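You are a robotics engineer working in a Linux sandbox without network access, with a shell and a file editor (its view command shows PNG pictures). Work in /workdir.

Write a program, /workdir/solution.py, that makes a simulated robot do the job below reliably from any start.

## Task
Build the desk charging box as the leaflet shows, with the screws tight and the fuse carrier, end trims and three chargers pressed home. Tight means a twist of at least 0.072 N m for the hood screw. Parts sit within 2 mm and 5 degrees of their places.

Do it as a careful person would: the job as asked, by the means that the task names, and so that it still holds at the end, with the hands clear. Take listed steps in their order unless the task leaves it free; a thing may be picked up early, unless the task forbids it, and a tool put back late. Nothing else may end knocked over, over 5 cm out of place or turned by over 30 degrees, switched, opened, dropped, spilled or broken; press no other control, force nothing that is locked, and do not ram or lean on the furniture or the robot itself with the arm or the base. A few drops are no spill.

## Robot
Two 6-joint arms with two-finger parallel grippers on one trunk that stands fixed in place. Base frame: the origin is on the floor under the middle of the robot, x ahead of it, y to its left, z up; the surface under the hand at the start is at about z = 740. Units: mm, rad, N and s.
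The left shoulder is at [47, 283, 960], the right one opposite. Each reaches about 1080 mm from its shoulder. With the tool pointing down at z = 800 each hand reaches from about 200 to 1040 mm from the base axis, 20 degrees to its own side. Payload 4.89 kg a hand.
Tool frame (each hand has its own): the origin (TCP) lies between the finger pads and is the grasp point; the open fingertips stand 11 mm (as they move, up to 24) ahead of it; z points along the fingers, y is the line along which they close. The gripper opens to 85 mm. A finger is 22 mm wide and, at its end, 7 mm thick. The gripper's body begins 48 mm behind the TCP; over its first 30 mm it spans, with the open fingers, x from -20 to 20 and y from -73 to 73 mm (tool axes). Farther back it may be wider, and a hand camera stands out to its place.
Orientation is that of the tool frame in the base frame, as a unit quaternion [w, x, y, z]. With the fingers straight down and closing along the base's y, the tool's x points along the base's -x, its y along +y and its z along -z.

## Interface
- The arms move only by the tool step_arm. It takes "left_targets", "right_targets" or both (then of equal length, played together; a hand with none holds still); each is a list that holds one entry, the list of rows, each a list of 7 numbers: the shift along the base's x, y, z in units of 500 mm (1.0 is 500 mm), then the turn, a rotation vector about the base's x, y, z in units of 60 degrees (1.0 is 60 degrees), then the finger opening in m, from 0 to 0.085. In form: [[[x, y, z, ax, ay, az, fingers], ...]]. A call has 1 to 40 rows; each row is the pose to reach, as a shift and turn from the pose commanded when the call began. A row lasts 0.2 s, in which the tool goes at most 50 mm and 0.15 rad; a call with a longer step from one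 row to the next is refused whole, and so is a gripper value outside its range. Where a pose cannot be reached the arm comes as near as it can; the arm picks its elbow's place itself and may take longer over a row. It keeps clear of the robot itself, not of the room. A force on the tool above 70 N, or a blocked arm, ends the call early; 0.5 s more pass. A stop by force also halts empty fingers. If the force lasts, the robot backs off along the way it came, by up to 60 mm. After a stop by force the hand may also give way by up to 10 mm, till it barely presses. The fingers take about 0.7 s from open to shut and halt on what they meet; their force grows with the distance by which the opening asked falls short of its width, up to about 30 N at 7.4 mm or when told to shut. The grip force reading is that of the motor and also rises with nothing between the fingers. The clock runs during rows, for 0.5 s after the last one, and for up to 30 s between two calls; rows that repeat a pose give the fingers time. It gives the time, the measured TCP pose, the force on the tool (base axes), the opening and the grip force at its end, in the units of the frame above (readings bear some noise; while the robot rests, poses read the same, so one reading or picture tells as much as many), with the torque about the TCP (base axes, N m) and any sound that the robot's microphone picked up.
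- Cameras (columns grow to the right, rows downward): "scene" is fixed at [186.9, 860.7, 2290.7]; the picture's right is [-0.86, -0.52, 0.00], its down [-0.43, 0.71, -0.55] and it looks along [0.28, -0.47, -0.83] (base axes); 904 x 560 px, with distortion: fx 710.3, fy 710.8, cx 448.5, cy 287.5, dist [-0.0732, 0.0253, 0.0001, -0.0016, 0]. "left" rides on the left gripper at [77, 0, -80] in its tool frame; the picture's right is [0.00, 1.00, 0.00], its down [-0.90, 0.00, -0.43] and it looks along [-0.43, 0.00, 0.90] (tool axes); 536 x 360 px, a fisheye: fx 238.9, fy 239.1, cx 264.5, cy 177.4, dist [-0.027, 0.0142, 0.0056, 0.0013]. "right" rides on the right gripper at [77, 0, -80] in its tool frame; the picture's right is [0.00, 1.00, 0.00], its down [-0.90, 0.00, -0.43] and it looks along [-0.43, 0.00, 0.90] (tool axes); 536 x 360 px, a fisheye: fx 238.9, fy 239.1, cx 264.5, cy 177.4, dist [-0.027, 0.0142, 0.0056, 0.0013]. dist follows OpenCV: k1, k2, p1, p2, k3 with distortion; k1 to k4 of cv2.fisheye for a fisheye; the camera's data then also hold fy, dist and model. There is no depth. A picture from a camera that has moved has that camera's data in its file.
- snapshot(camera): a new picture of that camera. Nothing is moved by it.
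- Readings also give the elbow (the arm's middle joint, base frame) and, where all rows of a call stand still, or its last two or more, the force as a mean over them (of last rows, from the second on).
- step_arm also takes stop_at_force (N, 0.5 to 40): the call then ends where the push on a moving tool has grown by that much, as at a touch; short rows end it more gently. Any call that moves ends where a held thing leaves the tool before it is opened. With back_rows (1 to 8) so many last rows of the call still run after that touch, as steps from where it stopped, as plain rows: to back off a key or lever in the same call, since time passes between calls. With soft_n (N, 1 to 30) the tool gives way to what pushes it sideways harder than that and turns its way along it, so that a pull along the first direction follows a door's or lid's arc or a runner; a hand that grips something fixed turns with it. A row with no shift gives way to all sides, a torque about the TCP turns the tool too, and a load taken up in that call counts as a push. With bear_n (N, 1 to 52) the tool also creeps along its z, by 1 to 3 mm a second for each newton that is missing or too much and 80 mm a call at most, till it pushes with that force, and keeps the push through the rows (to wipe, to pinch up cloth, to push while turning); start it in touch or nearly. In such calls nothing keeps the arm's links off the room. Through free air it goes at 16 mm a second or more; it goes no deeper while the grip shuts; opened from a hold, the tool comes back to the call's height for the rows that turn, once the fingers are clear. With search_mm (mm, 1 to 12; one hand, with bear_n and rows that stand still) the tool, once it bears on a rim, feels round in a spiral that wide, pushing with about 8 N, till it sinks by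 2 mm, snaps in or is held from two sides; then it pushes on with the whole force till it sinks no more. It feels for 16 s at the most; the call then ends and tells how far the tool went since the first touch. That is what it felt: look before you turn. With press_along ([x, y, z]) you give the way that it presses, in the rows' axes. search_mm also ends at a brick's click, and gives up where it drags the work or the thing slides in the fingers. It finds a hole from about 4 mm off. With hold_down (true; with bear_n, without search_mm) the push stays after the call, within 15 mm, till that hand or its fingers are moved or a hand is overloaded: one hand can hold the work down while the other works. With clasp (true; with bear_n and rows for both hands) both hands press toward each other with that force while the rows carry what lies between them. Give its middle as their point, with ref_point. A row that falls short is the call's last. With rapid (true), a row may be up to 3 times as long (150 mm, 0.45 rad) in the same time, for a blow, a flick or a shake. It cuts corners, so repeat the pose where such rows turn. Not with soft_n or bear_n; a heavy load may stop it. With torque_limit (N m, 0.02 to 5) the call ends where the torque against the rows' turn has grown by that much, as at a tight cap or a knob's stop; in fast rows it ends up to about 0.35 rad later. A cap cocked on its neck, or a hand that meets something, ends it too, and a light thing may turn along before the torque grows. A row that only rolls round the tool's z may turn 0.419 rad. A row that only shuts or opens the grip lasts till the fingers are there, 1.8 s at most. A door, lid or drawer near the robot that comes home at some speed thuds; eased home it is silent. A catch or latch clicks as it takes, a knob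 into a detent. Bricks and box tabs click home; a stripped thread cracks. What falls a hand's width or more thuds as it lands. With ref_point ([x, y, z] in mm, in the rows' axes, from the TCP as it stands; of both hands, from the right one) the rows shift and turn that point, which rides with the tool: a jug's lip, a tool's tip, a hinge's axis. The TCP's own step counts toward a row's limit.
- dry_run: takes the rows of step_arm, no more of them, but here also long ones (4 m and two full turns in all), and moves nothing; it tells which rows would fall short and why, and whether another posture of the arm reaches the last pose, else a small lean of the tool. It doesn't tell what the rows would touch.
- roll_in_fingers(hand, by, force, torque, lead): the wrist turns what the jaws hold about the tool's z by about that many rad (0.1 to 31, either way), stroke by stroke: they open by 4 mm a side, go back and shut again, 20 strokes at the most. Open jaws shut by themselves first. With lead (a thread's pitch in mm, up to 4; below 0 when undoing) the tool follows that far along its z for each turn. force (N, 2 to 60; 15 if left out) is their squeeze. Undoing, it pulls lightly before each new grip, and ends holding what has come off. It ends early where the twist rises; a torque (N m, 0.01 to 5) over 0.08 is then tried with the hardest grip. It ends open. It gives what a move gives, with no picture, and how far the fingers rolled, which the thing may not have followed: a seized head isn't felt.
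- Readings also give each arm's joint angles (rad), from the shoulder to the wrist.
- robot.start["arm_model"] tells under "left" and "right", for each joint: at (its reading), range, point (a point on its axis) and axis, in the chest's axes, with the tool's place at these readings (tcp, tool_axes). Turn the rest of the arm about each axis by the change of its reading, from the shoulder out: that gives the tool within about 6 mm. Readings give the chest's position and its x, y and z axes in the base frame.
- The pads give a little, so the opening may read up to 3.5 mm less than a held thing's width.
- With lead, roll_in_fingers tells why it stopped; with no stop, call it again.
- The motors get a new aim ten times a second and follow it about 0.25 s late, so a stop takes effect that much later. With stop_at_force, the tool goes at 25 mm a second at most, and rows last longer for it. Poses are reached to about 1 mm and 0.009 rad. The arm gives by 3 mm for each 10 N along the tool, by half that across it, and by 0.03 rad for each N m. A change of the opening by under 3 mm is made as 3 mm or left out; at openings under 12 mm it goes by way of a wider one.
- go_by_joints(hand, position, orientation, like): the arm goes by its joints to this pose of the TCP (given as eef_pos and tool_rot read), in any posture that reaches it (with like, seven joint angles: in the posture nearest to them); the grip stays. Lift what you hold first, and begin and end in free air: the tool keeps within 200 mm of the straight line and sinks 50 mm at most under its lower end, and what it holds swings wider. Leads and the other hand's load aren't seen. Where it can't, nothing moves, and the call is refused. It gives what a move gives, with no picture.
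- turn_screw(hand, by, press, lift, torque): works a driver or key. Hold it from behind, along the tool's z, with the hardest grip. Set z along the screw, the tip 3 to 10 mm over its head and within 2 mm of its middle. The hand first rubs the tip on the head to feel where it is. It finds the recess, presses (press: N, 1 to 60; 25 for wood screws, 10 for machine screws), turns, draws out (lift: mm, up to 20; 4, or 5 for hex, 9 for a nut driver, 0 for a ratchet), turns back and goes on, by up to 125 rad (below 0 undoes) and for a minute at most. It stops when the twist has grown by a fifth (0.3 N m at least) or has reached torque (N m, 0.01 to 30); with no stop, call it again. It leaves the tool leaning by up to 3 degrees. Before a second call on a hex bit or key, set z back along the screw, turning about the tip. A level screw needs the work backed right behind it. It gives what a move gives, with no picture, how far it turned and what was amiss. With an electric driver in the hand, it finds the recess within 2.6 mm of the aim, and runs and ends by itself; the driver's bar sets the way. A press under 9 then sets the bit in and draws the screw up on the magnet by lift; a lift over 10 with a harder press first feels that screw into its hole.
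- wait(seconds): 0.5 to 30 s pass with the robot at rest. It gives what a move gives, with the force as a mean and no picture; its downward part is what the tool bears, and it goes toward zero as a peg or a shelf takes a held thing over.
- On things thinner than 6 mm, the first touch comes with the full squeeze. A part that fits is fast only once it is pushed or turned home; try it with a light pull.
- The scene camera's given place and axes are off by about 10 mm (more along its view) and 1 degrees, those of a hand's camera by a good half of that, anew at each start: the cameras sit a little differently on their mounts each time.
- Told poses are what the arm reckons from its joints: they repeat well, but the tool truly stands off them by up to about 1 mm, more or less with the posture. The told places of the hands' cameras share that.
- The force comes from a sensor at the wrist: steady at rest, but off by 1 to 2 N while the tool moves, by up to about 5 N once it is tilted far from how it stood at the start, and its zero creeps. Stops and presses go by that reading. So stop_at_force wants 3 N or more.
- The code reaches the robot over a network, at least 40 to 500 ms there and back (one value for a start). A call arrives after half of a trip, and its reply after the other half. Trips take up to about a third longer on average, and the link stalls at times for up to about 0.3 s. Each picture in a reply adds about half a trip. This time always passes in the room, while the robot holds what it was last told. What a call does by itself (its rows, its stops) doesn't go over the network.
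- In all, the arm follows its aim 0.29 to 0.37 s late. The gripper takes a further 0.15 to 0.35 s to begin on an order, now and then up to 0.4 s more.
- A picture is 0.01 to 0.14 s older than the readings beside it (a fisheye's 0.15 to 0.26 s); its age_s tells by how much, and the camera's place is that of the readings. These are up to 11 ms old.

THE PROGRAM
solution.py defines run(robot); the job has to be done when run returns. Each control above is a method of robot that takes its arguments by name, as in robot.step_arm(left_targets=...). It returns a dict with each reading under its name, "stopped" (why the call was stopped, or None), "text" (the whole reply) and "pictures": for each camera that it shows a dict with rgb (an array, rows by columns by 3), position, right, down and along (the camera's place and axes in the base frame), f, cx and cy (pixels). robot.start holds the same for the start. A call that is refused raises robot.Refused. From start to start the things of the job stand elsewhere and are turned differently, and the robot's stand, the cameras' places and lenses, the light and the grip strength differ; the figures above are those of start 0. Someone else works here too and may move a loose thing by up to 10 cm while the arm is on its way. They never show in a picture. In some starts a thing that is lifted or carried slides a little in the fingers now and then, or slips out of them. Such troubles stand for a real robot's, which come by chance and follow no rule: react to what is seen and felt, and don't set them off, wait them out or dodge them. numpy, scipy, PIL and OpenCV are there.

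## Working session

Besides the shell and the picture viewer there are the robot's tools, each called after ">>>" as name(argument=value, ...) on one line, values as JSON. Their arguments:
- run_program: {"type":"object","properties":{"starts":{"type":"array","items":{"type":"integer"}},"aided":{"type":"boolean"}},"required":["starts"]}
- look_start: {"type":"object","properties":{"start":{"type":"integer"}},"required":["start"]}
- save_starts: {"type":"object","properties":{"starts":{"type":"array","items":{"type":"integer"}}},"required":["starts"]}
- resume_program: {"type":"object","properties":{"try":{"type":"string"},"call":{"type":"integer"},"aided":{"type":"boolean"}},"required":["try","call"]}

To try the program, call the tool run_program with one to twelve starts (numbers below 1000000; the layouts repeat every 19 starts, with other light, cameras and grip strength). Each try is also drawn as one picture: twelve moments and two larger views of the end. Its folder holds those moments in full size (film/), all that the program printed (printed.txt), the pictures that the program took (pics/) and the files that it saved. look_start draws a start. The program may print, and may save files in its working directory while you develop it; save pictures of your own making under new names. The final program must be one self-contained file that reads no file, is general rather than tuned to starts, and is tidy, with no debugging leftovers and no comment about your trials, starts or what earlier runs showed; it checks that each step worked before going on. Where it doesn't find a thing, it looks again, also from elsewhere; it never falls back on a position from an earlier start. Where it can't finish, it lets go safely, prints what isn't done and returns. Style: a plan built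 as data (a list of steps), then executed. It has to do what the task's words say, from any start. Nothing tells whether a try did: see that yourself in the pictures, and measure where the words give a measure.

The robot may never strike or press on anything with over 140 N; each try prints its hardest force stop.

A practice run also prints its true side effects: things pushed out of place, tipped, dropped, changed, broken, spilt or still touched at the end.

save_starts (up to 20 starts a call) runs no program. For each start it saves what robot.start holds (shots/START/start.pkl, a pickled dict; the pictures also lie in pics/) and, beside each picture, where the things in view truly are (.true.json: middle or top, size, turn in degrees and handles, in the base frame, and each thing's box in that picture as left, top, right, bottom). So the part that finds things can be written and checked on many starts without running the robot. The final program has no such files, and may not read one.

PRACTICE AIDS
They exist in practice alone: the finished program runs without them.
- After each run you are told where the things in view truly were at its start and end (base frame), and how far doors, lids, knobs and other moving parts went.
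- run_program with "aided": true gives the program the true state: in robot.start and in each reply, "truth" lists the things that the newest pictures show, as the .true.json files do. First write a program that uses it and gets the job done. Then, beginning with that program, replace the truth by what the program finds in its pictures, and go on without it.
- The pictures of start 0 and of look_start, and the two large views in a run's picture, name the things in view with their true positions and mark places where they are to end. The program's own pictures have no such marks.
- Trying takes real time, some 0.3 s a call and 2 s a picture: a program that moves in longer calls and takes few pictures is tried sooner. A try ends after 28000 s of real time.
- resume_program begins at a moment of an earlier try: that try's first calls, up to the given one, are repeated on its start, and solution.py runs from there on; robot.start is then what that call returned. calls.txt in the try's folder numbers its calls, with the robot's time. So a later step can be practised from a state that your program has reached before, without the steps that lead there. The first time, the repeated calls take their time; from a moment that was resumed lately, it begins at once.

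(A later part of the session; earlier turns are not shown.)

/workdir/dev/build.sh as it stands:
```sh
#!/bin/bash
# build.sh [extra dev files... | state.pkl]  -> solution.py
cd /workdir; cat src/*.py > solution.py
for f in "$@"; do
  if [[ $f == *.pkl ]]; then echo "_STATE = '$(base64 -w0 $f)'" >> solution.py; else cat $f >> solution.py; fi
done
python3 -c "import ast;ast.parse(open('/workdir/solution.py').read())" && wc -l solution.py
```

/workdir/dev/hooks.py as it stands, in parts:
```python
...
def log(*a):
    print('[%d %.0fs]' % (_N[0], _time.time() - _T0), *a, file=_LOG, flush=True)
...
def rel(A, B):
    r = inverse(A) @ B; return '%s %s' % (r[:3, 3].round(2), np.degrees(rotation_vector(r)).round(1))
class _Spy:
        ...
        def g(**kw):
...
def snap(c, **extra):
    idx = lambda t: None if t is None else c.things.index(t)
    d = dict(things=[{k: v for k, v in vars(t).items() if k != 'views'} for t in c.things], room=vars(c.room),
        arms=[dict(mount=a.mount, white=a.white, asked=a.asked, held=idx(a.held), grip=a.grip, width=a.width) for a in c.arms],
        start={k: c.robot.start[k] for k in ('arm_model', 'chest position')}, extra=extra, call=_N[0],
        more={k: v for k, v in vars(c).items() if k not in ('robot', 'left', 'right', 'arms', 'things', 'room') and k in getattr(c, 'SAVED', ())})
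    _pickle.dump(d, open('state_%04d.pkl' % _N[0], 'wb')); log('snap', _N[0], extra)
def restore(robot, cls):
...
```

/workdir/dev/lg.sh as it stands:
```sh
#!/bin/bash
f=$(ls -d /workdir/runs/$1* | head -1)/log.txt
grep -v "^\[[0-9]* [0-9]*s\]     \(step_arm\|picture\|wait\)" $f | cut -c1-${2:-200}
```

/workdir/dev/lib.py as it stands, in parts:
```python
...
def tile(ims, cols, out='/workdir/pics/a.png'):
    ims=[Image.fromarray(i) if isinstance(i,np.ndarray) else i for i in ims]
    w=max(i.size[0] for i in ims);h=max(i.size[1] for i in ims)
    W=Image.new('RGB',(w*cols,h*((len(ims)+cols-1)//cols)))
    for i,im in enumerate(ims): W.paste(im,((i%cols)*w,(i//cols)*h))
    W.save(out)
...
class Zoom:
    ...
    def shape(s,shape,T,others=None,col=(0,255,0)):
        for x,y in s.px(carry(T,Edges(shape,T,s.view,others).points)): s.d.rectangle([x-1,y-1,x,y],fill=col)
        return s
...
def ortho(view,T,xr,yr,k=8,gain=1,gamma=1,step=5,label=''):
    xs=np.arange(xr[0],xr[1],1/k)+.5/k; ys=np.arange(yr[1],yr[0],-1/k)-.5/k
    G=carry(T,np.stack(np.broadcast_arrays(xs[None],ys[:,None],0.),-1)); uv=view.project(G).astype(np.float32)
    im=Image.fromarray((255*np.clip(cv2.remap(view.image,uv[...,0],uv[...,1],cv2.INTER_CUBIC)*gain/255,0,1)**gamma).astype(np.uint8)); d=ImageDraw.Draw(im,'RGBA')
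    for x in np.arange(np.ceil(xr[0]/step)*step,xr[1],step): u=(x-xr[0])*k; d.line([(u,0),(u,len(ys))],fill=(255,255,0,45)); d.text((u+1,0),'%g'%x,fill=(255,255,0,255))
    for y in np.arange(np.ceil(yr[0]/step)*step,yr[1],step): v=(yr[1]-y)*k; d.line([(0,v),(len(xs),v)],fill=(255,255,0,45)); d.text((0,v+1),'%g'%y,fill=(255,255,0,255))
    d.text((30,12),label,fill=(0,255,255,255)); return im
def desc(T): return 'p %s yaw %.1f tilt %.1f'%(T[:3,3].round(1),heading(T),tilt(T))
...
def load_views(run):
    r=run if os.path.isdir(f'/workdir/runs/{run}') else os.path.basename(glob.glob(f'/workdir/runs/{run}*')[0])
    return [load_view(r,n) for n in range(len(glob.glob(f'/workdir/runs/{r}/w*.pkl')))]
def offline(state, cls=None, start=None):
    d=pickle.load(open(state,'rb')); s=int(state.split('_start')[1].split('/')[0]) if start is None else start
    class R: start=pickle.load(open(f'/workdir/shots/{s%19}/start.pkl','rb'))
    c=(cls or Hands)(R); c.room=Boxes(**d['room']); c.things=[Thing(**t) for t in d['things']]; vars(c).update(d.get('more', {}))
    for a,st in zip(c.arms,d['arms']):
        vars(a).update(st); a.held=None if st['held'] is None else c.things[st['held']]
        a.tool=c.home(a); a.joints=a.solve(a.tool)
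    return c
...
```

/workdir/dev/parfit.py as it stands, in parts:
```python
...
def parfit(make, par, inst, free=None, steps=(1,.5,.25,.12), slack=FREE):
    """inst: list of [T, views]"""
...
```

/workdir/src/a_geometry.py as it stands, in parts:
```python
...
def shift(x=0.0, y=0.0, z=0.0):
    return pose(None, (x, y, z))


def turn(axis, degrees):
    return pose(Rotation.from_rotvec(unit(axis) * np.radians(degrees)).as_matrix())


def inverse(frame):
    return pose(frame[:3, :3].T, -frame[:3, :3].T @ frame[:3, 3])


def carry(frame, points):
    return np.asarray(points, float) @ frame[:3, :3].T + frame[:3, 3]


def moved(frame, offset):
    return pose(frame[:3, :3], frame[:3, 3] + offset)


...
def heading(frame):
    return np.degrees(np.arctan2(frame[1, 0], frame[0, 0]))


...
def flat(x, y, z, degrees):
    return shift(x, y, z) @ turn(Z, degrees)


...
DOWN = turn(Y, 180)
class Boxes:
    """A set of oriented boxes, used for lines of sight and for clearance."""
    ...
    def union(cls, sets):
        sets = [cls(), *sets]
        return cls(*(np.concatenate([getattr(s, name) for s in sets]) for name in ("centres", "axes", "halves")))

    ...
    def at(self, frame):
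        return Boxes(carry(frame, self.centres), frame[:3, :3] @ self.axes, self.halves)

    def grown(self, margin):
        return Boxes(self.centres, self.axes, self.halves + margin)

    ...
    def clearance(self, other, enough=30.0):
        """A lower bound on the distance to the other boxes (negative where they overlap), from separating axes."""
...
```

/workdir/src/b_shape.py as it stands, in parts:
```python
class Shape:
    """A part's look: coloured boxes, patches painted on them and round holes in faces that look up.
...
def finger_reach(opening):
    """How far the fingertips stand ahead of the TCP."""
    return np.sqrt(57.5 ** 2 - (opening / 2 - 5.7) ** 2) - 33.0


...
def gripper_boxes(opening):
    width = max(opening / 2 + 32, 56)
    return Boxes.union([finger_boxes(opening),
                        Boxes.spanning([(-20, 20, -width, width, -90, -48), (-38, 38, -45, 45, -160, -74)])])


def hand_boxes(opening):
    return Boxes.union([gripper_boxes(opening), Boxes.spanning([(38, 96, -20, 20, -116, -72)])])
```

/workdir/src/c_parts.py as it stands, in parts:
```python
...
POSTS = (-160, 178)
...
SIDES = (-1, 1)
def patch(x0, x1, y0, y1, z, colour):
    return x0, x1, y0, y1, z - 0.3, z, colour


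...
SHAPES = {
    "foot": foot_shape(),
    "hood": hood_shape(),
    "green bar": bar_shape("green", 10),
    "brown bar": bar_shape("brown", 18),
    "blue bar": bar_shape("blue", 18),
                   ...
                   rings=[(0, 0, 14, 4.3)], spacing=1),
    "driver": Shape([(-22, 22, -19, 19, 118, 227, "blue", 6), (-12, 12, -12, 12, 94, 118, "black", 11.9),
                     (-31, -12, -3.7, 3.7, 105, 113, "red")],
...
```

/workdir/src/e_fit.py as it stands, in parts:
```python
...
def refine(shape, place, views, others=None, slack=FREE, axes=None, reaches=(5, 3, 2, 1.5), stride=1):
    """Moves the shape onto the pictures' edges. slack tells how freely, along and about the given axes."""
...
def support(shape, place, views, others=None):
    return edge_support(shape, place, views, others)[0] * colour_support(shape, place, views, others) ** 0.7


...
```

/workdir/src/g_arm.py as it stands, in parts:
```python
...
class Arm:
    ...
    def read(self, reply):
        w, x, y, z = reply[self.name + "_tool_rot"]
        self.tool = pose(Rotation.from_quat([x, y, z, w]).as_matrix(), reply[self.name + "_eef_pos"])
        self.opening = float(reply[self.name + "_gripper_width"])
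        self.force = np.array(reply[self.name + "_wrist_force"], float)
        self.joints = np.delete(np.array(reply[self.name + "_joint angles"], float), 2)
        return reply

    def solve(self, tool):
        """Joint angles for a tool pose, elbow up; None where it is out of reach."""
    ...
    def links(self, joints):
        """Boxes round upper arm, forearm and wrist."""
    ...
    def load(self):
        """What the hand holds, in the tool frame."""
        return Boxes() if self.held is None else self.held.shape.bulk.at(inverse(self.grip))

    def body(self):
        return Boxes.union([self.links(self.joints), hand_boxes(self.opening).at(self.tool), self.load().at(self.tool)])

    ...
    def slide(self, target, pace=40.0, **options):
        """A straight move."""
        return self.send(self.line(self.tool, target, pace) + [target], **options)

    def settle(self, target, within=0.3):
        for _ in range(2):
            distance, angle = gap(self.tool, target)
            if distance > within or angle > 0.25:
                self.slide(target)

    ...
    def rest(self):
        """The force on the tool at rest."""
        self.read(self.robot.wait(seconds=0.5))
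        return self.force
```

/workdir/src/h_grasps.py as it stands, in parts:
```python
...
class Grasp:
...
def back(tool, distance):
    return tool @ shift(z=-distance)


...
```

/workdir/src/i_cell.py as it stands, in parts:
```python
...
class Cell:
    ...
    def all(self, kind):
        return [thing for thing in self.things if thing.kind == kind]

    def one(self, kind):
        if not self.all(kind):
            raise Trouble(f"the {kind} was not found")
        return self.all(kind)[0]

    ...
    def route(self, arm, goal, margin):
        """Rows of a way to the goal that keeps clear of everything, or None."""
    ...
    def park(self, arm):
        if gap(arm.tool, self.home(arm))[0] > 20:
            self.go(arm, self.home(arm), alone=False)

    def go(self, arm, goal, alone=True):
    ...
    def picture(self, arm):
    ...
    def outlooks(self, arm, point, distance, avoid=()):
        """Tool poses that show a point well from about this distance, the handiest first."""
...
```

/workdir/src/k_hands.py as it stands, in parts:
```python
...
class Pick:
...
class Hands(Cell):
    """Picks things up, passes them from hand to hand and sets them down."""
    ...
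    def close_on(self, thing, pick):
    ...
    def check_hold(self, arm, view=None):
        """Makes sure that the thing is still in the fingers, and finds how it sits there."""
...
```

View /workdir/pics/a.png

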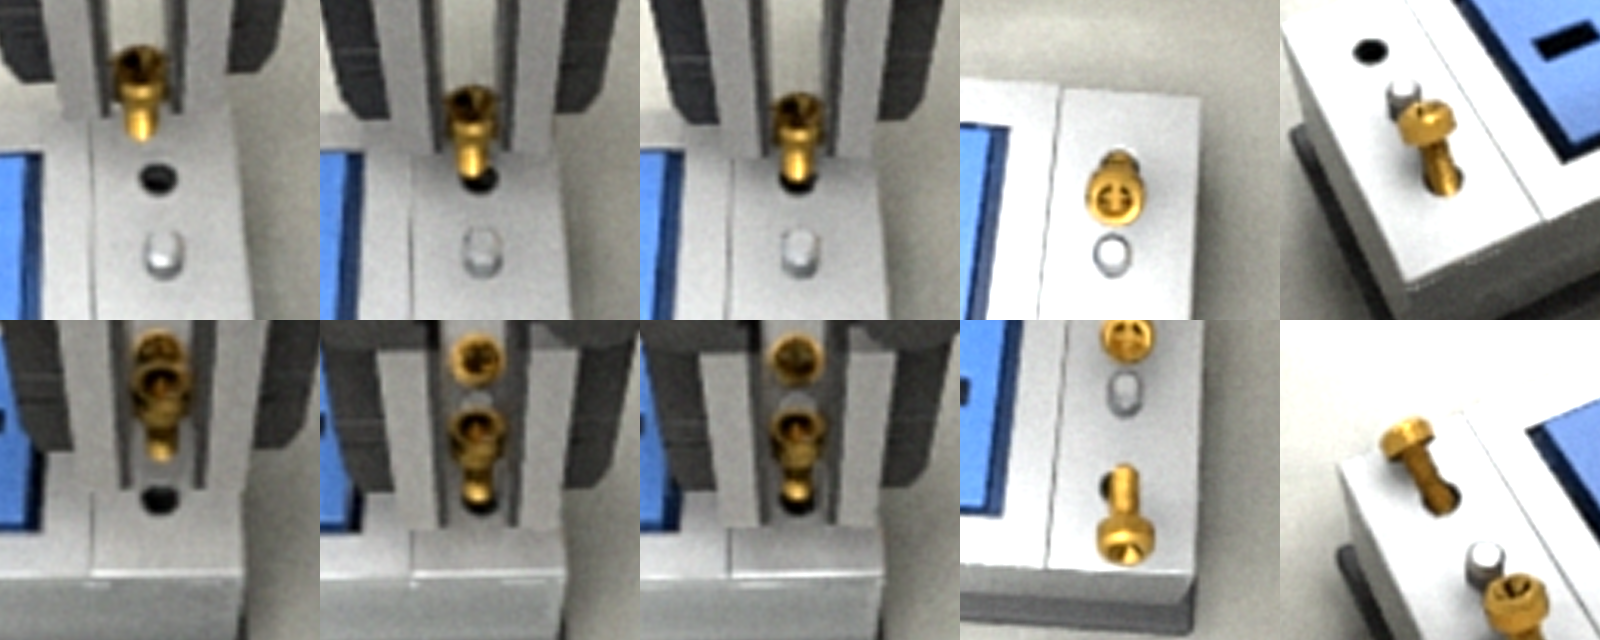

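```bash
cd /workdir/dev && cat > t1.py <<'EOF'
from lib import *
class R: start=pickle.load(open('../shots/0/start.pkl','rb'))
c=Hands(R)
for s in range(19):
    seen={}
    for f in glob.glob(f'/workdir/shots/{s}/pics/*.true.json')+glob.glob(f'/workdir/shots/{s+19}/pics/*.true.json'):
        d=json.load(open(f)); L=d if isinstance(d,list) else d.get('things',d)
        for t in L: seen.setdefault(t['name'],t)
    f=seen.get('charging box foot'); g=seen.get('green busbar'); h=seen.get('window hood')
    if not f: print(s,'nofoot'); continue
    k='centre' if 'centre' in f else 'middle'
    T=flat(*f[k][:2],740,f.get('yaw',f.get('turn')))
    H=carry(T,[(x,y,47) for x in POSTS for y in (-15,15)])
    print(s,f[k],round(heading(T)),'R',np.linalg.norm(H[:,:2]-(60,-420),axis=1).round(),'L',np.linalg.norm(H[:,:2]-(60,420),axis=1).round(),'green',g and g[k],'hood',h and h[k])
for z in (800,850,900,950,975,1000,1025,1050):
    print(z,max(r for r in range(800,960) if c.right.solve(shift(60+r,-420,z)@DOWN) is not None),end='; ')
print(c.right.base)
EOF
python3 t1.py
```

```text
0 [672.0, 4.0, 762.0] -94 R [844. 864. 635. 662.] L [660. 688. 832. 855.] green [797.0, -15.0, 767.0] hood [933.0, -15.0, 775.0]
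1 [600.0, -14.0, 762.0] -92 R [776. 796. 567. 594.] L [597. 624. 802. 822.] green [697.0, -15.0, 767.0] hood [833.0, -15.0, 775.0]
2 [562.0, 67.0, 762.0] 109 R [663. 633. 804. 780.] L [757. 742. 492. 470.] green [747.0, 35.0, 767.0] hood [883.0, 35.0, 775.0]
3 [537.0, -34.0, 762.0] 105 R [583. 553. 717. 693.] L [806. 793. 525. 505.] green [747.0, -65.0, 767.0] hood [883.0, -65.0, 775.0]
4 [597.0, -97.0, 762.0] -116 R [759. 773. 477. 498.] L [698. 728. 805. 831.] green [787.0, -72.0, 767.0] hood [923.0, -77.0, 775.0]
5 [526.0, 99.0, 762.0] 73 R [565. 549. 867. 857.] L [646. 620. 555. 525.] green [697.0, 85.0, 767.0] hood [833.0, 85.0, 775.0]
6 [557.0, -35.0, 762.0] -85 R [717. 739. 539. 567.] L [554. 578. 806. 822.] green [697.0, -15.0, 767.0] hood [833.0, -15.0, 775.0]
7 [551.0, -59.0, 762.0] 84 R [529. 502. 750. 732.] L [805. 785. 606. 579.] green [747.0, -65.0, 767.0] hood [883.0, -65.0, 775.0]
8 [520.0, 78.0, 762.0] -62 R [733. 759. 627. 657.] L [426. 443. 733. 743.] green [697.0, 85.0, 767.0] hood [833.0, 85.0, 775.0]
9 [623.0, -61.0, 762.0] -90 R [755. 777. 577. 606.] L [635. 661. 857. 877.] green [747.0, -65.0, 767.0] hood [873.0, -83.0, 775.0]
10 [668.0, 98.0, 762.0] 125 R [815. 785. 849. 820.] L [839. 828. 545. 527.] green [847.0, 85.0, 767.0] hood [983.0, 85.0, 775.0]
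11 [541.0, -56.0, 762.0] 118 R [614. 584. 669. 642.] L [835. 827. 516. 504.] green [697.0, -65.0, 767.0] hood [824.0, 42.0, 775.0]
12 [556.0, -13.0, 762.0] 76 R [533. 511. 799. 784.] L [757. 733. 613. 584.] green [697.0, -15.0, 767.0] hood [833.0, -15.0, 775.0]
13 [590.0, -44.0, 762.0] 99 R [611. 582. 758. 734.] L [842. 826. 591. 567.] green [797.0, -65.0, 767.0] hood [933.0, -65.0, 775.0]
14 [659.0, 15.0, 762.0] -89 R [832. 853. 641. 669.] L [631. 658. 828. 849.] green [747.0, 35.0, 767.0] hood [883.0, 35.0, 775.0]
15 [549.0, -78.0, 762.0] -45 R [575. 605. 638. 665.] L [538. 538. 876. 876.] green [747.0, -115.0, 767.0] hood [883.0, -115.0, 775.0]
16 [627.0, 120.0, 762.0] -110 R [924. 935. 620. 637.] L [625. 654. 675. 703.] green [791.0, 76.0, 767.0] hood [927.0, 78.0, 775.0]
17 [678.0, 42.0, 762.0] -75 R [831. 857. 710. 739.] L [606. 631. 854. 871.] green [797.0, 35.0, 767.0] hood [935.0, 93.0, 775.0]
18 [591.0, -36.0, 762.0] -95 R [760. 779. 542. 569.] L [607. 634. 806. 827.] green [793.0, -5.0, 767.0] hood [929.0, -4.0, 775.0]
800 920; 850 914; 900 904; 950 891; 975 883; 1000 875; 1025 865; 1050 854; [  59.9 -420.   960.1]
```

```bash
cd /workdir/dev && cat > t1.py <<'EOF'
from lib import *
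c=offline('../runs/011_start0/state_0458.pkl'); a=c.right
print(c.robot.start['arm_model']['right']['range'])
for yaw in (0,90,170,180,190): print(yaw,a.solve(flat(933,-310,945,yaw)@DOWN))
EOF
python3 t1.py
```

```text
[[-2.96706, 2.96706], [-1.65806, 1.95477], [0.0, 0.0], [0.03491, 2.86234], [-1.15192, 4.76475], [-2.96706, 2.96706], [-3.05433, 3.05433]]
0 [-0.02  1.11  0.36  1.47  1.57 -0.02]
90 [-0.02  1.11  0.36  1.47  1.57 -1.59]
170 [-0.02  1.11  0.36  1.47  1.57 -2.99]
180 None
190 [-0.02  1.11  0.36  1.47  1.57  2.95]
```

```bash
cd /workdir && cat > dev/e2.py <<'EOF'

def run(robot):
    robot = _Spy(robot); c = restore(robot, Hands); arm = c.right
    try:
        d = c.one('driver'); d.place = flat(933, -310, 740, -1)
        grip = shift(0, 0, 227 - 45 + finger_reach(44)) @ turn(Z, -90) @ DOWN
        arm.asked = 64
        pre = shift(-30, 0, 0) @ d.place @ grip @ shift(z=-60)
        c.go(arm, pre); v = c.picture(arm)
        piv = shift(933, -310, 945); T = piv @ turn(Y, -4) @ inverse(piv) @ d.place @ grip
        arm.slide(back(T, 55), pace=10); c.picture(arm); arm.slide(back(T, 20), pace=10); c.picture(arm)
        c.close_on(d, Pick(arm, Grasp(grip, 44, 0), 5, 0)); c.picture(arm); snap(c); log(arm.rest())
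        T0 = arm.tool; piv = shift(933, -310, 800)
        for h in (15, 30, 45, 60, 80):
            for a in np.arange(0, 6, .5):
                T = piv @ turn(Y, -a) @ inverse(piv) @ moved(T0, h * Z)
                if arm.solve(T) is not None: break
            arm.slide(T, pace=5); log('lift', h, a, arm.rest()); c.picture(arm)
        snap(c)
        arm.slide(moved(arm.tool, (-60, 0, 20)), pace=10)
        c.go(arm, shift(560, -60, 1080) @ turn(Z, -90) @ DOWN); c.picture(arm)
        P = carry(arm.tool, (0, 0, 160)); L = c.left; L.asked = 85
        for yaw in (-90, -130):
            for dist, dz in ((130, 0), (200, 70)):
                T = turn(Z, yaw) @ turn(Y, -60) @ DOWN; T[:3, 3] = 0
                T = moved(T, P + dz * Z - carry(T @ L.mount, (0, -15, dist)) + 0)
                T = moved(T, -T[:3, 2] * 30)
                if L.solve(T) is None: log('no ik'); continue
                try: c.go(L, T, alone=False); c.picture(L)
                except Trouble as e: log(e)
        c.park(L)
    except Exception:
        log(_tb.format_exc()); print(_tb.format_exc()[-600:])
    snap(c)
EOF
dev/build.sh dev/hooks.py dev/e1base.py dev/e2.py runs/011_start0/state_0458.pkl; tail -1 runs/011_start0/calls.txt
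```

```text
1590 solution.py
458 713.7 s snapshot
```

>>> resume_program(try="011_start0", call=458, aided=true)

```text
start 0: the program ran to its end; ended at 771 s after 42 calls; force stops 0; side effects: driver block power is still touched; picture: runs/012_start0/film.png
truly, at the start (base frame, mm): charging box foot middle [672.0, 4.0, 762.0], turned -94.0 degrees; green busbar middle [797.0, -15.0, 767.0], turned -90.0 degrees; brown busbar middle [833.0, -15.0, 771.0], turned -90.0 degrees; blue busbar middle [869.0, -15.0, 771.0], turned -90.0 degrees; fuse block middle [685.0, 438.0, 761.0], turned -110.0 degrees; switch module middle [744.0, 365.0, 774.0], turned -91.0 degrees; socket module middle [676.0, 358.0, 772.0], turned -128.0 degrees; socket module middle [924.0, 361.0, 772.0], turned -175.0 degrees; socket module middle [918.0, 203.0, 768.0], turned -79.0 degrees; usb module middle [769.0, 297.0, 772.0], turned 105.0 degrees; window hood middle [933.0, -15.0, 775.0], turned -90.0 degrees; fuse carrier middle [797.0, 226.0, 756.0], turned -87.0 degrees; hood screw middle [651.0, -459.0, 743.0], turned 125.0 degrees; end trim middle [746.0, -302.0, 758.0], turned 0.0 degrees; end trim middle [746.0, -397.0, 758.0], turned 0.0 degrees; cube charger middle [826.0, -295.0, 778.0], turned -90.0 degrees
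truly, at the end (base frame, mm): charging box foot middle [672.0, 4.0, 762.0], turned -94.0 degrees; switch module middle [678.0, 74.0, 770.0], turned -94.0 degrees; socket module middle [674.0, 23.0, 768.0], turned -94.0 degrees; socket module middle [670.0, -30.0, 768.0], turned -94.0 degrees; socket module middle [666.0, -81.0, 768.0], turned -94.0 degrees; usb module middle [663.0, -133.0, 768.0], turned 86.0 degrees; window hood middle [672.0, -6.0, 771.0], turned -94.0 degrees; fuse carrier middle [682.0, 123.0, 776.0], turned 85.0 degrees; hood screw middle [672.0, -175.0, 790.0], turned -94.0 degrees; hood screw middle [640.0, -174.0, 790.0], turned -96.0 degrees; end trim middle [746.0, -302.0, 758.0], turned 0.0 degrees; end trim middle [746.0, -397.0, 758.0], turned 0.0 degrees; cube charger middle [826.0, -295.0, 778.0], turned -90.0 degrees; cube charger middle [826.0, -363.0, 778.0], turned -90.0 degrees; cube charger middle [825.0, -431.0, 778.0], turned -90.0 degrees; electric cross screwdriver middle [560.0, -60.0, 1034.0], turned -90.0 degrees
truly, parts that move: way bar (green end pushed in: it drives in; red: o slides from -5 (shut) to 5 (open) mm: 5 at the start, 5 to 5 on the way, 5 at the end; electric cross screwdriver shaft turns from 0 (shut) to 360 (open) degrees: 0 at the start, 0 to 0 on the way, 0 at the end
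```

```bash
cd /workdir && dev/lg.sh 012 | head -24; cd dev; cat > t1.py <<'EOF'
from lib import *
v=load_views('012_start0'); print(len(v))
tile([x.picture['rgb'] for x in [v[1],v[3],v[6],*v[8:]]],3)
EOF
python3 t1.py
```

```text
[471 93s] snap 471 {}
[472 94s] [ 0.   0.  -0.2]
[474 98s] lift 15 0.0 [-0.2 -0.4 -3.8]
[477 102s] lift 30 0.0 [-0.6 -0.3 -3.4]
[480 107s] lift 45 0.5 [-0.6  0.5 -3.3]
[483 112s] lift 60 1.0 [ 0.5 -0.3 -3.5]
[486 117s] lift 80 2.0 [ 0.2 -0.4 -3.7]
[487 118s] snap 487 {}
[500 151s] snap 500 {}
14
```

View /workdir/pics/a.png

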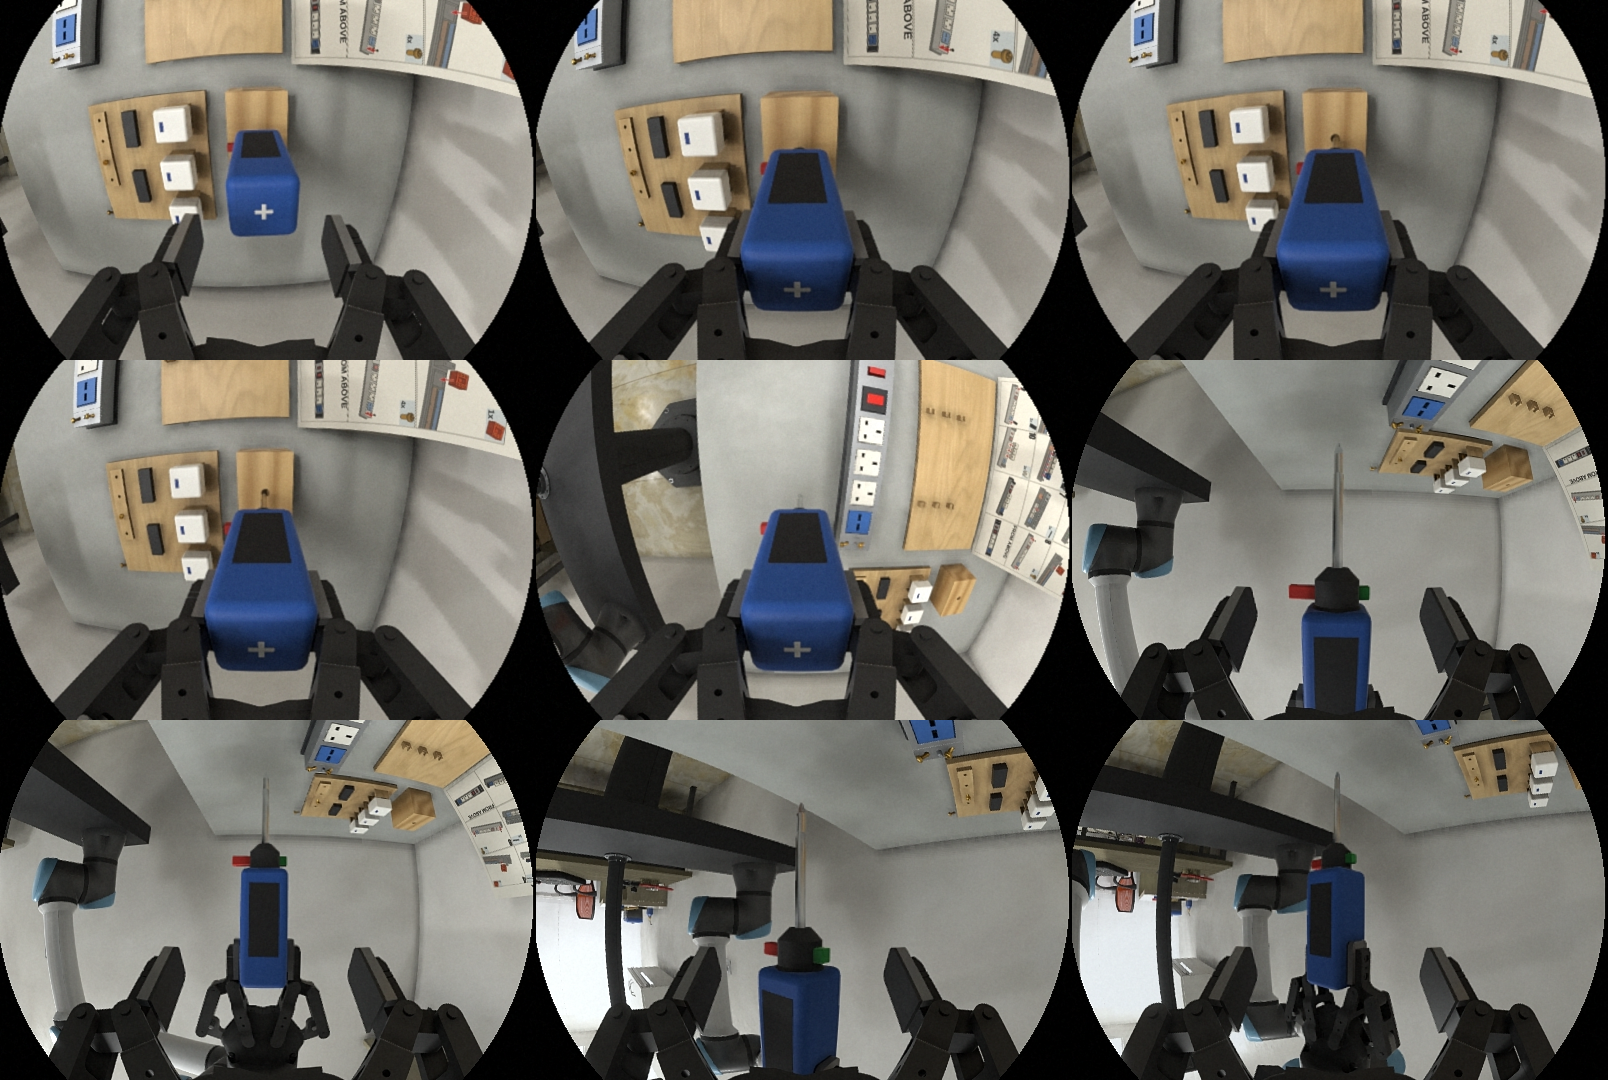

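```bash
cd /workdir/dev; cat > t1.py <<'EOF'
from lib import *
v=load_views('012_start0'); 
T0=v[-1].d['held'][0][1]; s=SHAPES['driver']; print(desc(T0))
for x in v[-4:]: x.screens=gripper_boxes(85).at(x.tool)
oth=gripper_boxes(44).at(v[9].tool)
T=refine(s,T0,v[-4:],oth,(4,4,4,.05,.05,.05)); print(desc(T),support(s,T,v[-4:],oth))
T1=refine(s,T0,[v[9]],None,(2,2,2,.05,.05,.05)); print('own',desc(T1))
F=T@turn(X,90)
ims=[ortho(v[-4],F,(-40,40),(10,130),k=7,gain=1.4,step=5), ortho(v[-3],F@shift(z=-19),(-40,40),(110,235),k=7,gain=1.8,step=5), Zoom(v[9],carry(T,(0,0,40)),25,560,gain=1.2).shape(s,T1).im]
tile(ims,3)
EOF
python3 t1.py
```

```text
p [561.6 -60.2 876.9] yaw -0.4 tilt 0.4
p [565.9 -56.5 876. ] yaw 0.1 tilt 2.0 0.41210351262123057
own p [563.3 -55.5 876.2] yaw 0.9 tilt 1.8
```

View /workdir/pics/a.png

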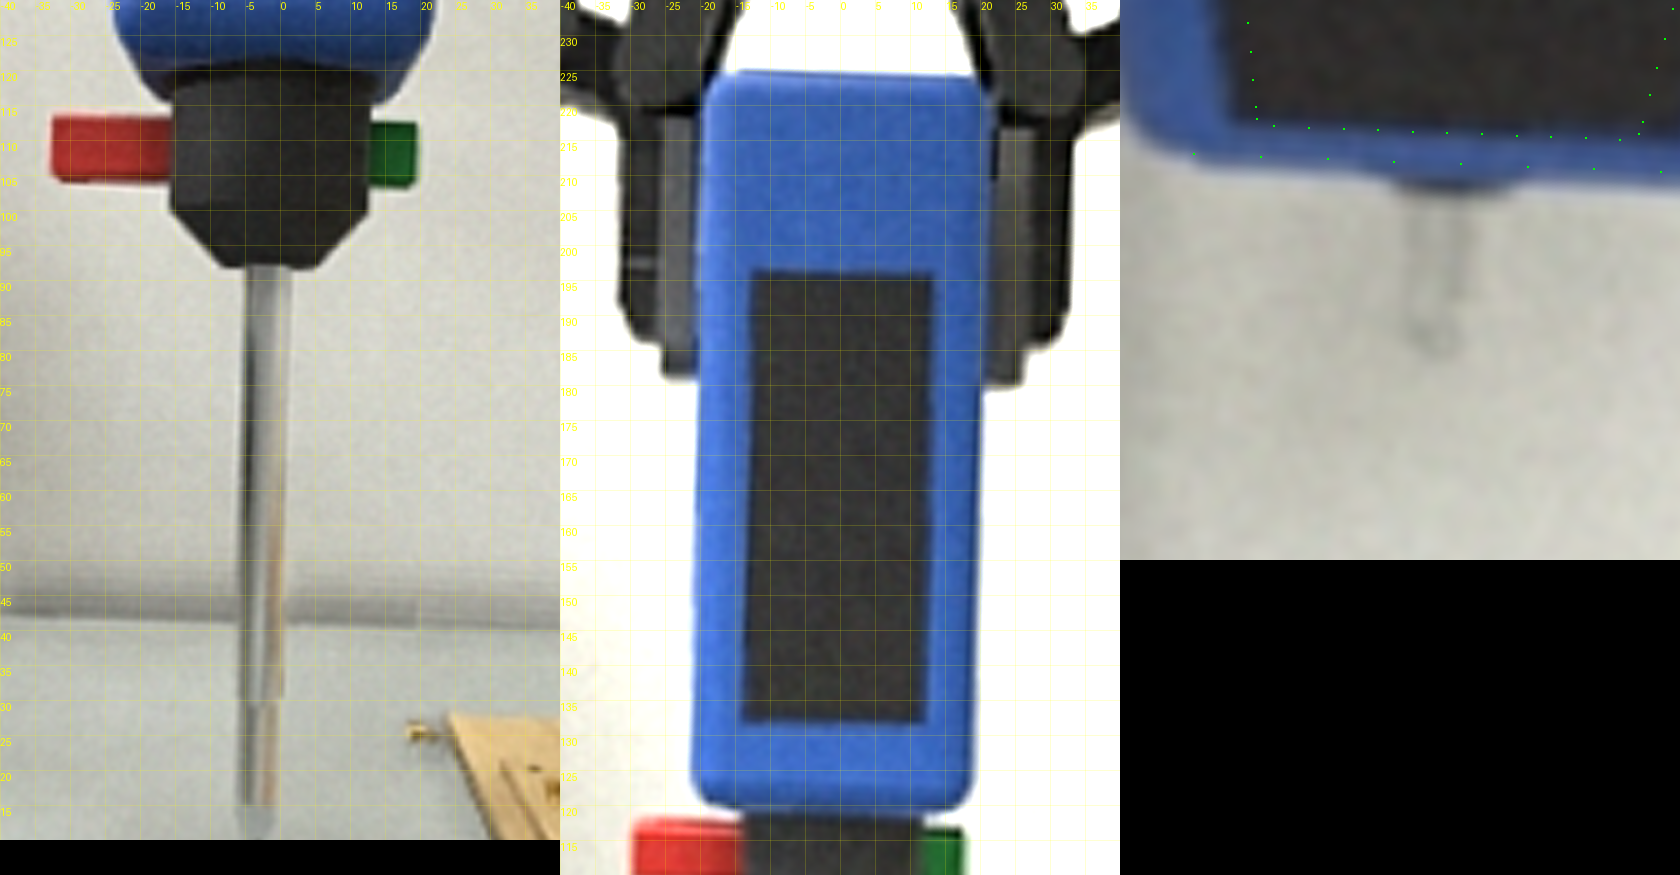

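```bash
cd /workdir/dev; cat parfit.py; grep -n "w4\|w3" ../runs/012_start0/log.txt | head -3 | cut -c1-150; cat > t1.py <<'EOF'
from lib import *
v=load_views('012_start0'); 
T0=v[-1].d['held'][0][1]
for x in v[-4:]: x.screens=gripper_boxes(85).at(x.tool)
oth=gripper_boxes(40).at(v[9].tool)
s=Shape([(-20, 20, -20, 20, 118, 226, "blue", 5), (-14, 14, -14, 14, 100, 118, "black", 13.9),(-31, -14, -4, 4, 104, 112, "red"),(14, 21, -4, 4, 104, 112, "green"),(-3,3,-3,3,14,92,'steel',2.95)],
  [*[(-13, 13, 20 * side, 19.7 * side, 131, 196, "black") for side in SIDES],patch(-5, 5, -1, 1, 226, "white"), patch(-1, 1, -5, 5, 226, "white")], spacing=2)
T=refine(s,T0,v[-4:],oth,(4,4,4,.05,.05,.05)); print(desc(T),support(s,T,v[-4:],oth),desc(T0))
T1=refine(s,T0,[v[9]],None,(2,2,2,.05,.05,.05)); print('own',desc(T1))
F=T@turn(X,90)
ims=[ortho(v[-4],F,(-35,35),(-5,125),k=6,gain=1.4,step=5), Zoom(v[-3],carry(T,(0,0,160)),75,780,gain=1.5).shape(s,T,oth).im,Zoom(v[-2],carry(T,(0,0,90)),90,780,gain=1.5).shape(s,T,oth).im, Zoom(v[9],carry(T,(0,0,170)),50,780,gain=1.5).shape(s,T1).im]
tile(ims,2)
EOF
python3 t1.py
```

```text
from lib import *
def parfit(make, par, inst, free=None, steps=(1,.5,.25,.12), slack=FREE):
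    """inst: list of [T, views]"""
    par=dict(par)
    def score(p):
        s=make(**p); tot=0;n=0
        for T,vs in inst:
            a,b=edge_support(s,T,vs); tot+=a*b; n+=b
        return tot/n
    for st in steps:
        s=make(**par)
        for it in inst: it[0]=refine(s,it[0],it[1],slack=slack,reaches=(4,2,1.5) if st>=1 else (2,1.5))
        best=score(par)
        for k in (free or par):
            for sg in (1,-1):
                ok=False
                for _ in range(4):
                    q=dict(par); q[k]+=sg*st; sc=score(q)
                    if sc>best+1e-4: best=sc; par=q; ok=True
                    else: break
                if ok: break
    s=make(**par)
    for it in inst: it[0]=refine(s,it[0],it[1],slack=slack,reaches=(2,1.5))
    print({k:round(v,2) for k,v in par.items()},round(best,3))
    for T,vs in inst: print('  ',desc(T))
    return s
def best_of(s,Ts,vs,**k):
    R=[refine(s,T,vs,reaches=(10,6,4,2),**k) for T in Ts]; sc=[edge_support(s,T,vs)[0] for T in R]; return R[int(np.argmax(sc))]
12:[470 92s]     step_arm 3  r [933.0, -310.0, 944.7] F[0.0, 0.0, 0.0] w42.4 g29.6 t 734.2  
15:[472 94s]     wait  {'seconds': 0.5} l [400.2, 420.4, 1089.8] F[-0.1, -0.7, -0.4] w66.8 g0.0 r [933.1, -310.0, 944.7] F[0.0, 0.0, -0.2] w42.4 g29.6
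17:[473 96s]     step_arm 4  r [932.8, -310.3, 959.5] F[-0.3, -0.3, -3.7] w42.4 g29.5 t 736.9  
p [562.3 -58.6 876.6] yaw -0.3 tilt 0.6 0.6962598220334822 p [561.6 -60.2 876.9] yaw -0.4 tilt 0.4
own p [561.6 -59.7 878.1] yaw 0.8 tilt 0.6
```

View /workdir/pics/a.png

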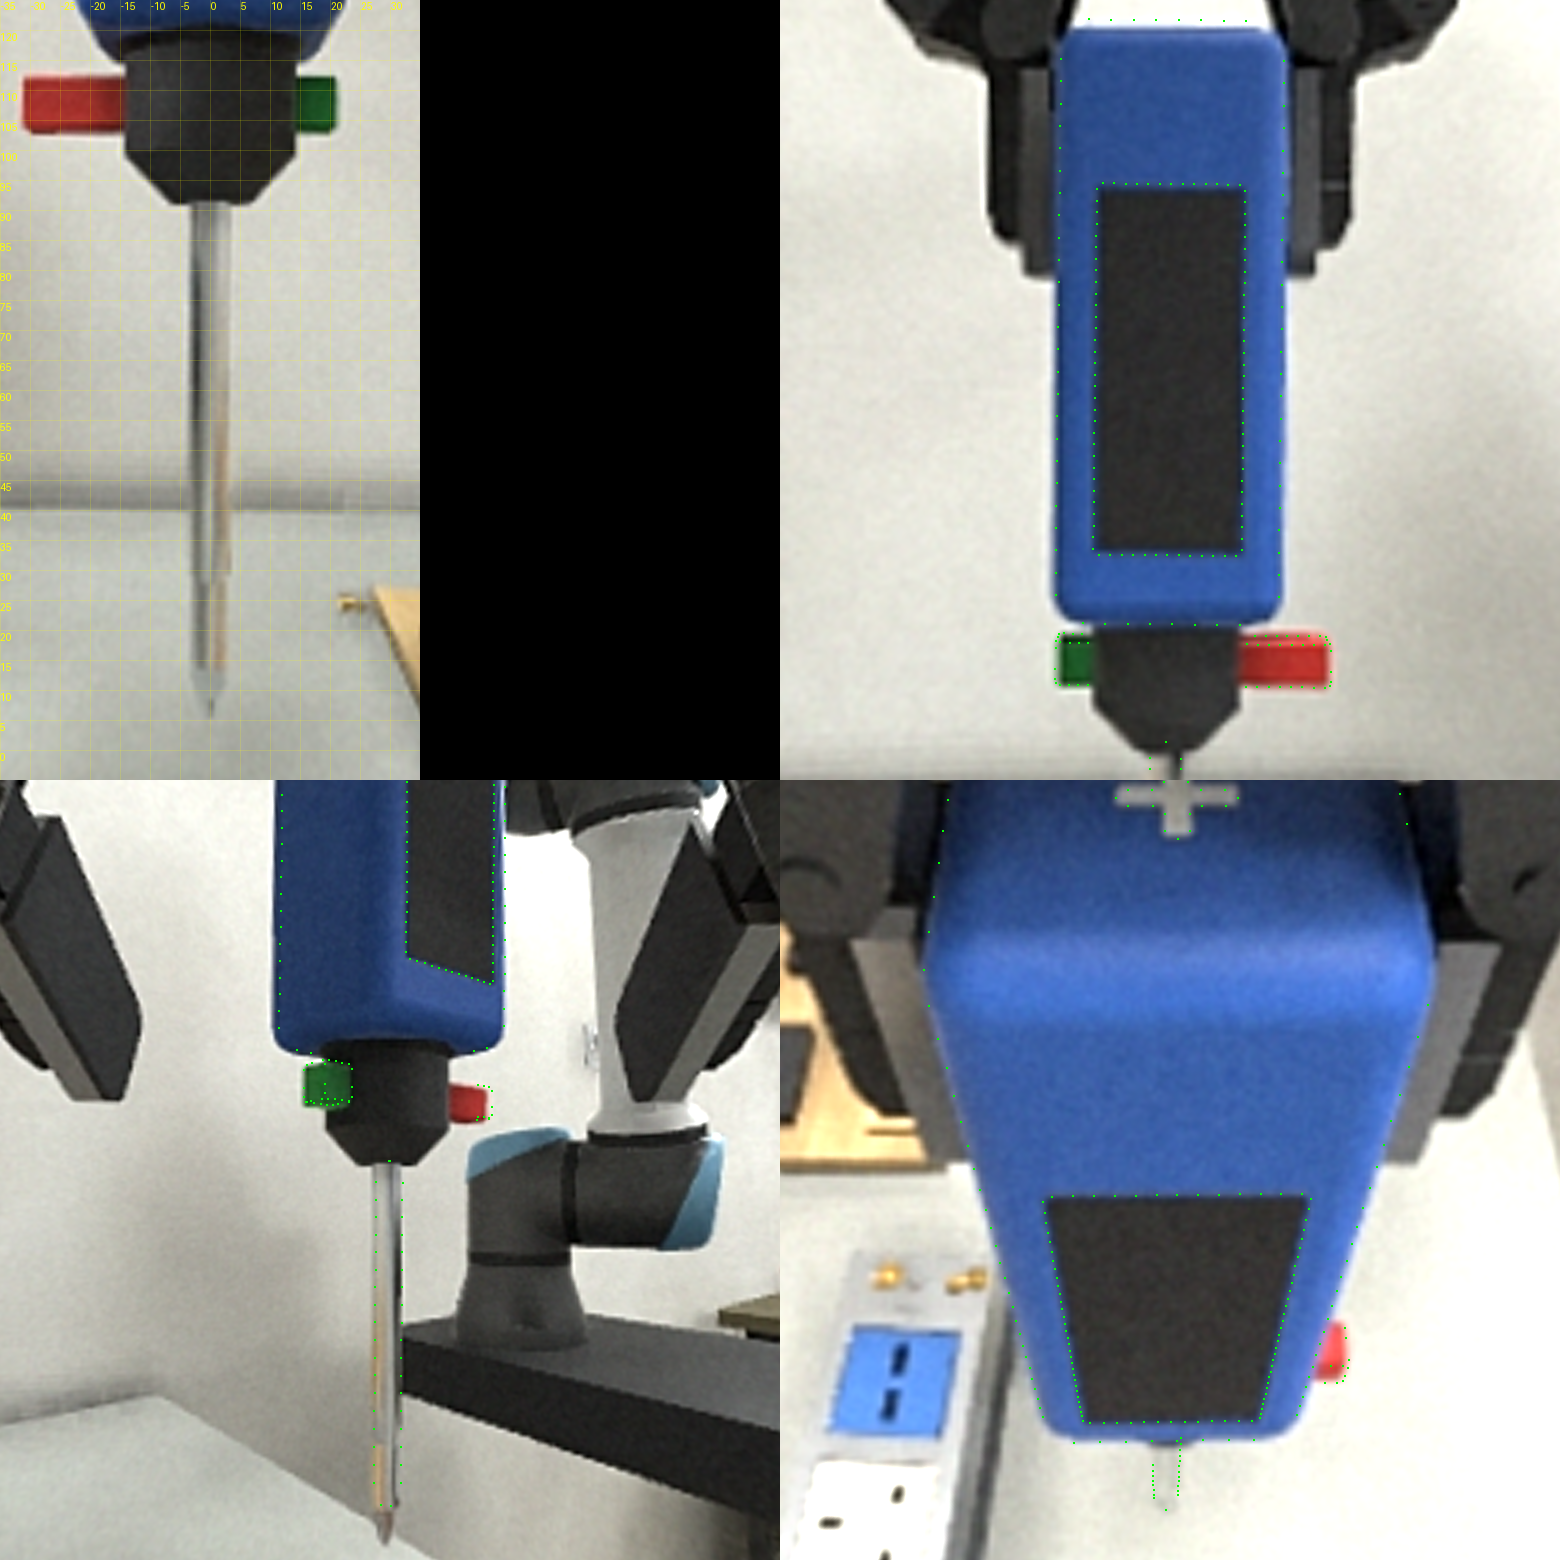

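```bash
cd /workdir/dev; cat > t1.py <<'EOF'
from parfit import *
v=load_views('012_start0'); w=load_views('010_start0')
T0=v[-1].d['held'][0][1]
oth=gripper_boxes(42).grown(.7).at(v[9].tool)
for x in v[-4:]: x.screens=Boxes.union([gripper_boxes(85).at(x.tool),oth])
def make(a,b,top,bot,r,pw,p0,p1,ph,cr,cw):
    return Shape([(-a, a, -b, b, bot, top, "blue", r), (-14, 14, -14, 14, 100, bot, "black", 13.9),(-31, -14, -4, 4, 104, 112, "red"),(14, 21, -4, 4, 104, 112, "green"),(-3,3,-3,3,14,92,'steel',2.95),
     *[(-pw, pw, b * side, (b+ph) * side, p0, p1, "black") for side in SIDES]],[patch(-cr, cr, -cw, cw, top, "white"), patch(-cw, cw, -cr, cr, top, "white")], spacing=2)
inst=[[T0,v[-4:]],[T0,[v[9]]],[flat(933,-310,740,0),w[-3:]+v[:3]]]
s=parfit(make,dict(a=21,b=20,top=225,bot=118,r=5,pw=13,p0=131,p1=196,ph=.6,cr=5,cw=1),inst,steps=(.5,.5,.25,.12),slack=(4,4,4,.05,.05,.05))
EOF
python3 t1.py
```

```text
{'a': 21, 'b': 20.62, 'top': 225.75, 'bot': 117.13, 'r': 6.25, 'pw': 13, 'p0': 131, 'p1': 195.12, 'ph': 0.35, 'cr': 5.13, 'cw': 1.25} 0.869
   p [562.3 -59.  876.7] yaw 0.5 tilt 0.5
   p [561.4 -59.7 877.1] yaw 0.5 tilt 0.4
   p [ 933.3 -309.9  740.4] yaw 0.2 tilt 0.4
```

```bash
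cd /workdir && python3 - <<'EOF'
p='src/c_parts.py'; s=open(p).read()
a=s.index('    "driver": Shape'); b=s.index('    "stand"')
s=s[:a]+'''    "driver": Shape([(-20.9, 20.9, -20.9, 20.9, 117.2, 225.7, "blue", 6.2), (-14, 14, -14, 14, 100, 117.2, "black", 13.9),
                     (-31, -14, -4, 4, 104, 112, "red"), (14, 21, -4, 4, 104, 112, "green"),
                     (-3, 3, -3, 3, 14, 92, "steel", 2.95)],
                    [*[(-13, 13, 20.9 * side, 20.6 * side, 131, 195.2, "black") for side in SIDES],
                     patch(-5.1, 5.1, -1.2, 1.2, 225.7, "white"), patch(-1.2, 1.2, -5.1, 5.1, 225.7, "white")], spacing=2,
                    bulk=[(-21, 21, -21, 21, 117, 226), (-31, 21, -14, 14, 92, 117), (-3, 3, -3, 3, 5, 92)]),
'''+s[b:]
open(p,'w').write(s)
EOF
cat > dev/e2.py <<'EOF'

def tip_to(c, arm, P, up):
    T = arm.tool @ inverse(arm.grip)
    goal = flat(*(P + (up - 5.5) * Z), heading(T)) @ arm.grip
    return goal

def run(robot):
    robot = _Spy(robot); c = restore(robot, Hands); arm = c.right
    try:
        hood, rack = c.one('hood'), c.one('rack'); arm.width = 42
        g = arm.grip; log(c.check_hold(arm), rel(g, arm.grip))
        P = np.array([689.2, -349.6, 767.7])
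        c.go(arm, tip_to(c, arm, P, 25)); arm.slide(tip_to(c, arm, P, 5), pace=8); arm.settle(tip_to(c, arm, P, 5)); c.picture(arm); snap(c)
        arm.read(robot.turn_screw(hand='right', by=1, press=7, lift=20)); c.picture(arm)
        g = arm.grip; log(c.check_hold(arm), rel(g, arm.grip))
        arm.slide(moved(arm.tool, 30 * Z), pace=10)
        P = carry(hood.place, (-169, -15, 39))
        c.go(arm, tip_to(c, arm, P, 35)); c.picture(arm); arm.slide(tip_to(c, arm, P, 18), pace=8); arm.settle(tip_to(c, arm, P, 18)); c.picture(arm)
        L = c.left
        def watch(P):
            for _, T in itertools.islice(c.outlooks(L, P, 150), 40):
                if Boxes.union([hand_boxes(85).at(T), L.links(L.solve(T))]).clearance(arm.body(), 40) > 25 and c.route(L, T, 7):
                    c.go(L, T, alone=False); return c.picture(L)
            log('no watch')
        L.asked = 85; watch(P); snap(c)
        arm.read(robot.turn_screw(hand='right', by=125, press=12, lift=12)); c.picture(arm); c.picture(L); c.park(L)
        log([(t['name'], t['centre'], t.get('tilt')) for t in robot.truth if 'screw' in t['name']])
        arm.slide(moved(arm.tool, 25 * Z), pace=10)
        s = c.all('screw')[0]; P = carry(s.place, (0, 0, 16))
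        c.go(arm, tip_to(c, arm, P, 25)); arm.slide(tip_to(c, arm, P, 5), pace=8); arm.settle(tip_to(c, arm, P, 5)); watch(P); snap(c)
        arm.read(robot.turn_screw(hand='right', by=1, press=7, lift=20)); c.picture(arm); c.picture(L)
        log([(t['name'], t['centre'], t.get('tilt')) for t in robot.truth if 'screw' in t['name']])
    except Exception:
        log(_tb.format_exc()); print(_tb.format_exc()[-600:])
    snap(c)
EOF
dev/build.sh dev/hooks.py dev/e1base.py dev/e2.py runs/012_start0/state_0500.pkl; tail -1 runs/012_start0/calls.txt
```

```text
1593 solution.py
500 770.5 s step_arm
```

>>> resume_program(try="012_start0", call=500, aided=true)

```text
start 0: the program ran to its end; ended at 1068 s after 28 calls; force stops 0; side effects: driver block power is still touched; picture: runs/013_start0/film.png
truly, at the start (base frame, mm): charging box foot middle [672.0, 4.0, 762.0], turned -94.0 degrees; green busbar middle [797.0, -15.0, 767.0], turned -90.0 degrees; brown busbar middle [833.0, -15.0, 771.0], turned -90.0 degrees; blue busbar middle [869.0, -15.0, 771.0], turned -90.0 degrees; fuse block middle [685.0, 438.0, 761.0], turned -110.0 degrees; switch module middle [744.0, 365.0, 774.0], turned -91.0 degrees; socket module middle [676.0, 358.0, 772.0], turned -128.0 degrees; socket module middle [924.0, 361.0, 772.0], turned -175.0 degrees; socket module middle [918.0, 203.0, 768.0], turned -79.0 degrees; usb module middle [769.0, 297.0, 772.0], turned 105.0 degrees; window hood middle [933.0, -15.0, 775.0], turned -90.0 degrees; fuse carrier middle [797.0, 226.0, 756.0], turned -87.0 degrees; hood screw middle [651.0, -459.0, 743.0], turned 125.0 degrees; end trim middle [746.0, -302.0, 758.0], turned 0.0 degrees; end trim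 middle [746.0, -397.0, 758.0], turned 0.0 degrees; cube charger middle [826.0, -295.0, 778.0], turned -90.0 degrees
truly, at the end (base frame, mm): charging box foot middle [618.0, -313.0, 762.0], turned -110.0 degrees; switch module middle [642.0, -248.0, 770.0], turned -110.0 degrees; socket module middle [625.0, -297.0, 768.0], turned -110.0 degrees; socket module middle [606.0, -345.0, 768.0], turned -111.0 degrees; socket module middle [588.0, -394.0, 768.0], turned -110.0 degrees; usb module middle [570.0, -443.0, 768.0], turned 70.0 degrees; window hood middle [615.0, -323.0, 771.0], turned -110.0 degrees; fuse carrier middle [659.0, -202.0, 776.0], turned 69.0 degrees; hood screw middle [572.0, -490.0, 789.0], turned -131.0 degrees; hood screw middle [545.0, -473.0, 790.0], turned 145.0 degrees; end trim middle [705.0, -419.0, 758.0], turned 35.0 degrees; end trim middle [757.0, -496.0, 758.0], turned 33.0 degrees; cube charger middle [766.0, -368.0, 778.0], turned -55.0 degrees; cube charger middle [805.0, -424.0, 778.0], turned -56.0 degrees; cube charger middle [843.0, -477.0, 778.0], turned -56.0 degrees; electric cross screwdriver middle [657.0, -166.0, 981.0], turned -89.0 degrees
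truly, parts that move: way bar (green end pushed in: it drives in; red: o slides from -5 (shut) to 5 (open) mm: 5 at the start, 5 to 5 on the way, 5 at the end; electric cross screwdriver shaft turns from 0 (shut) to 360 (open) degrees: 0 at the start, -2797.7 to 0 on the way, -2797.7 at the end
```

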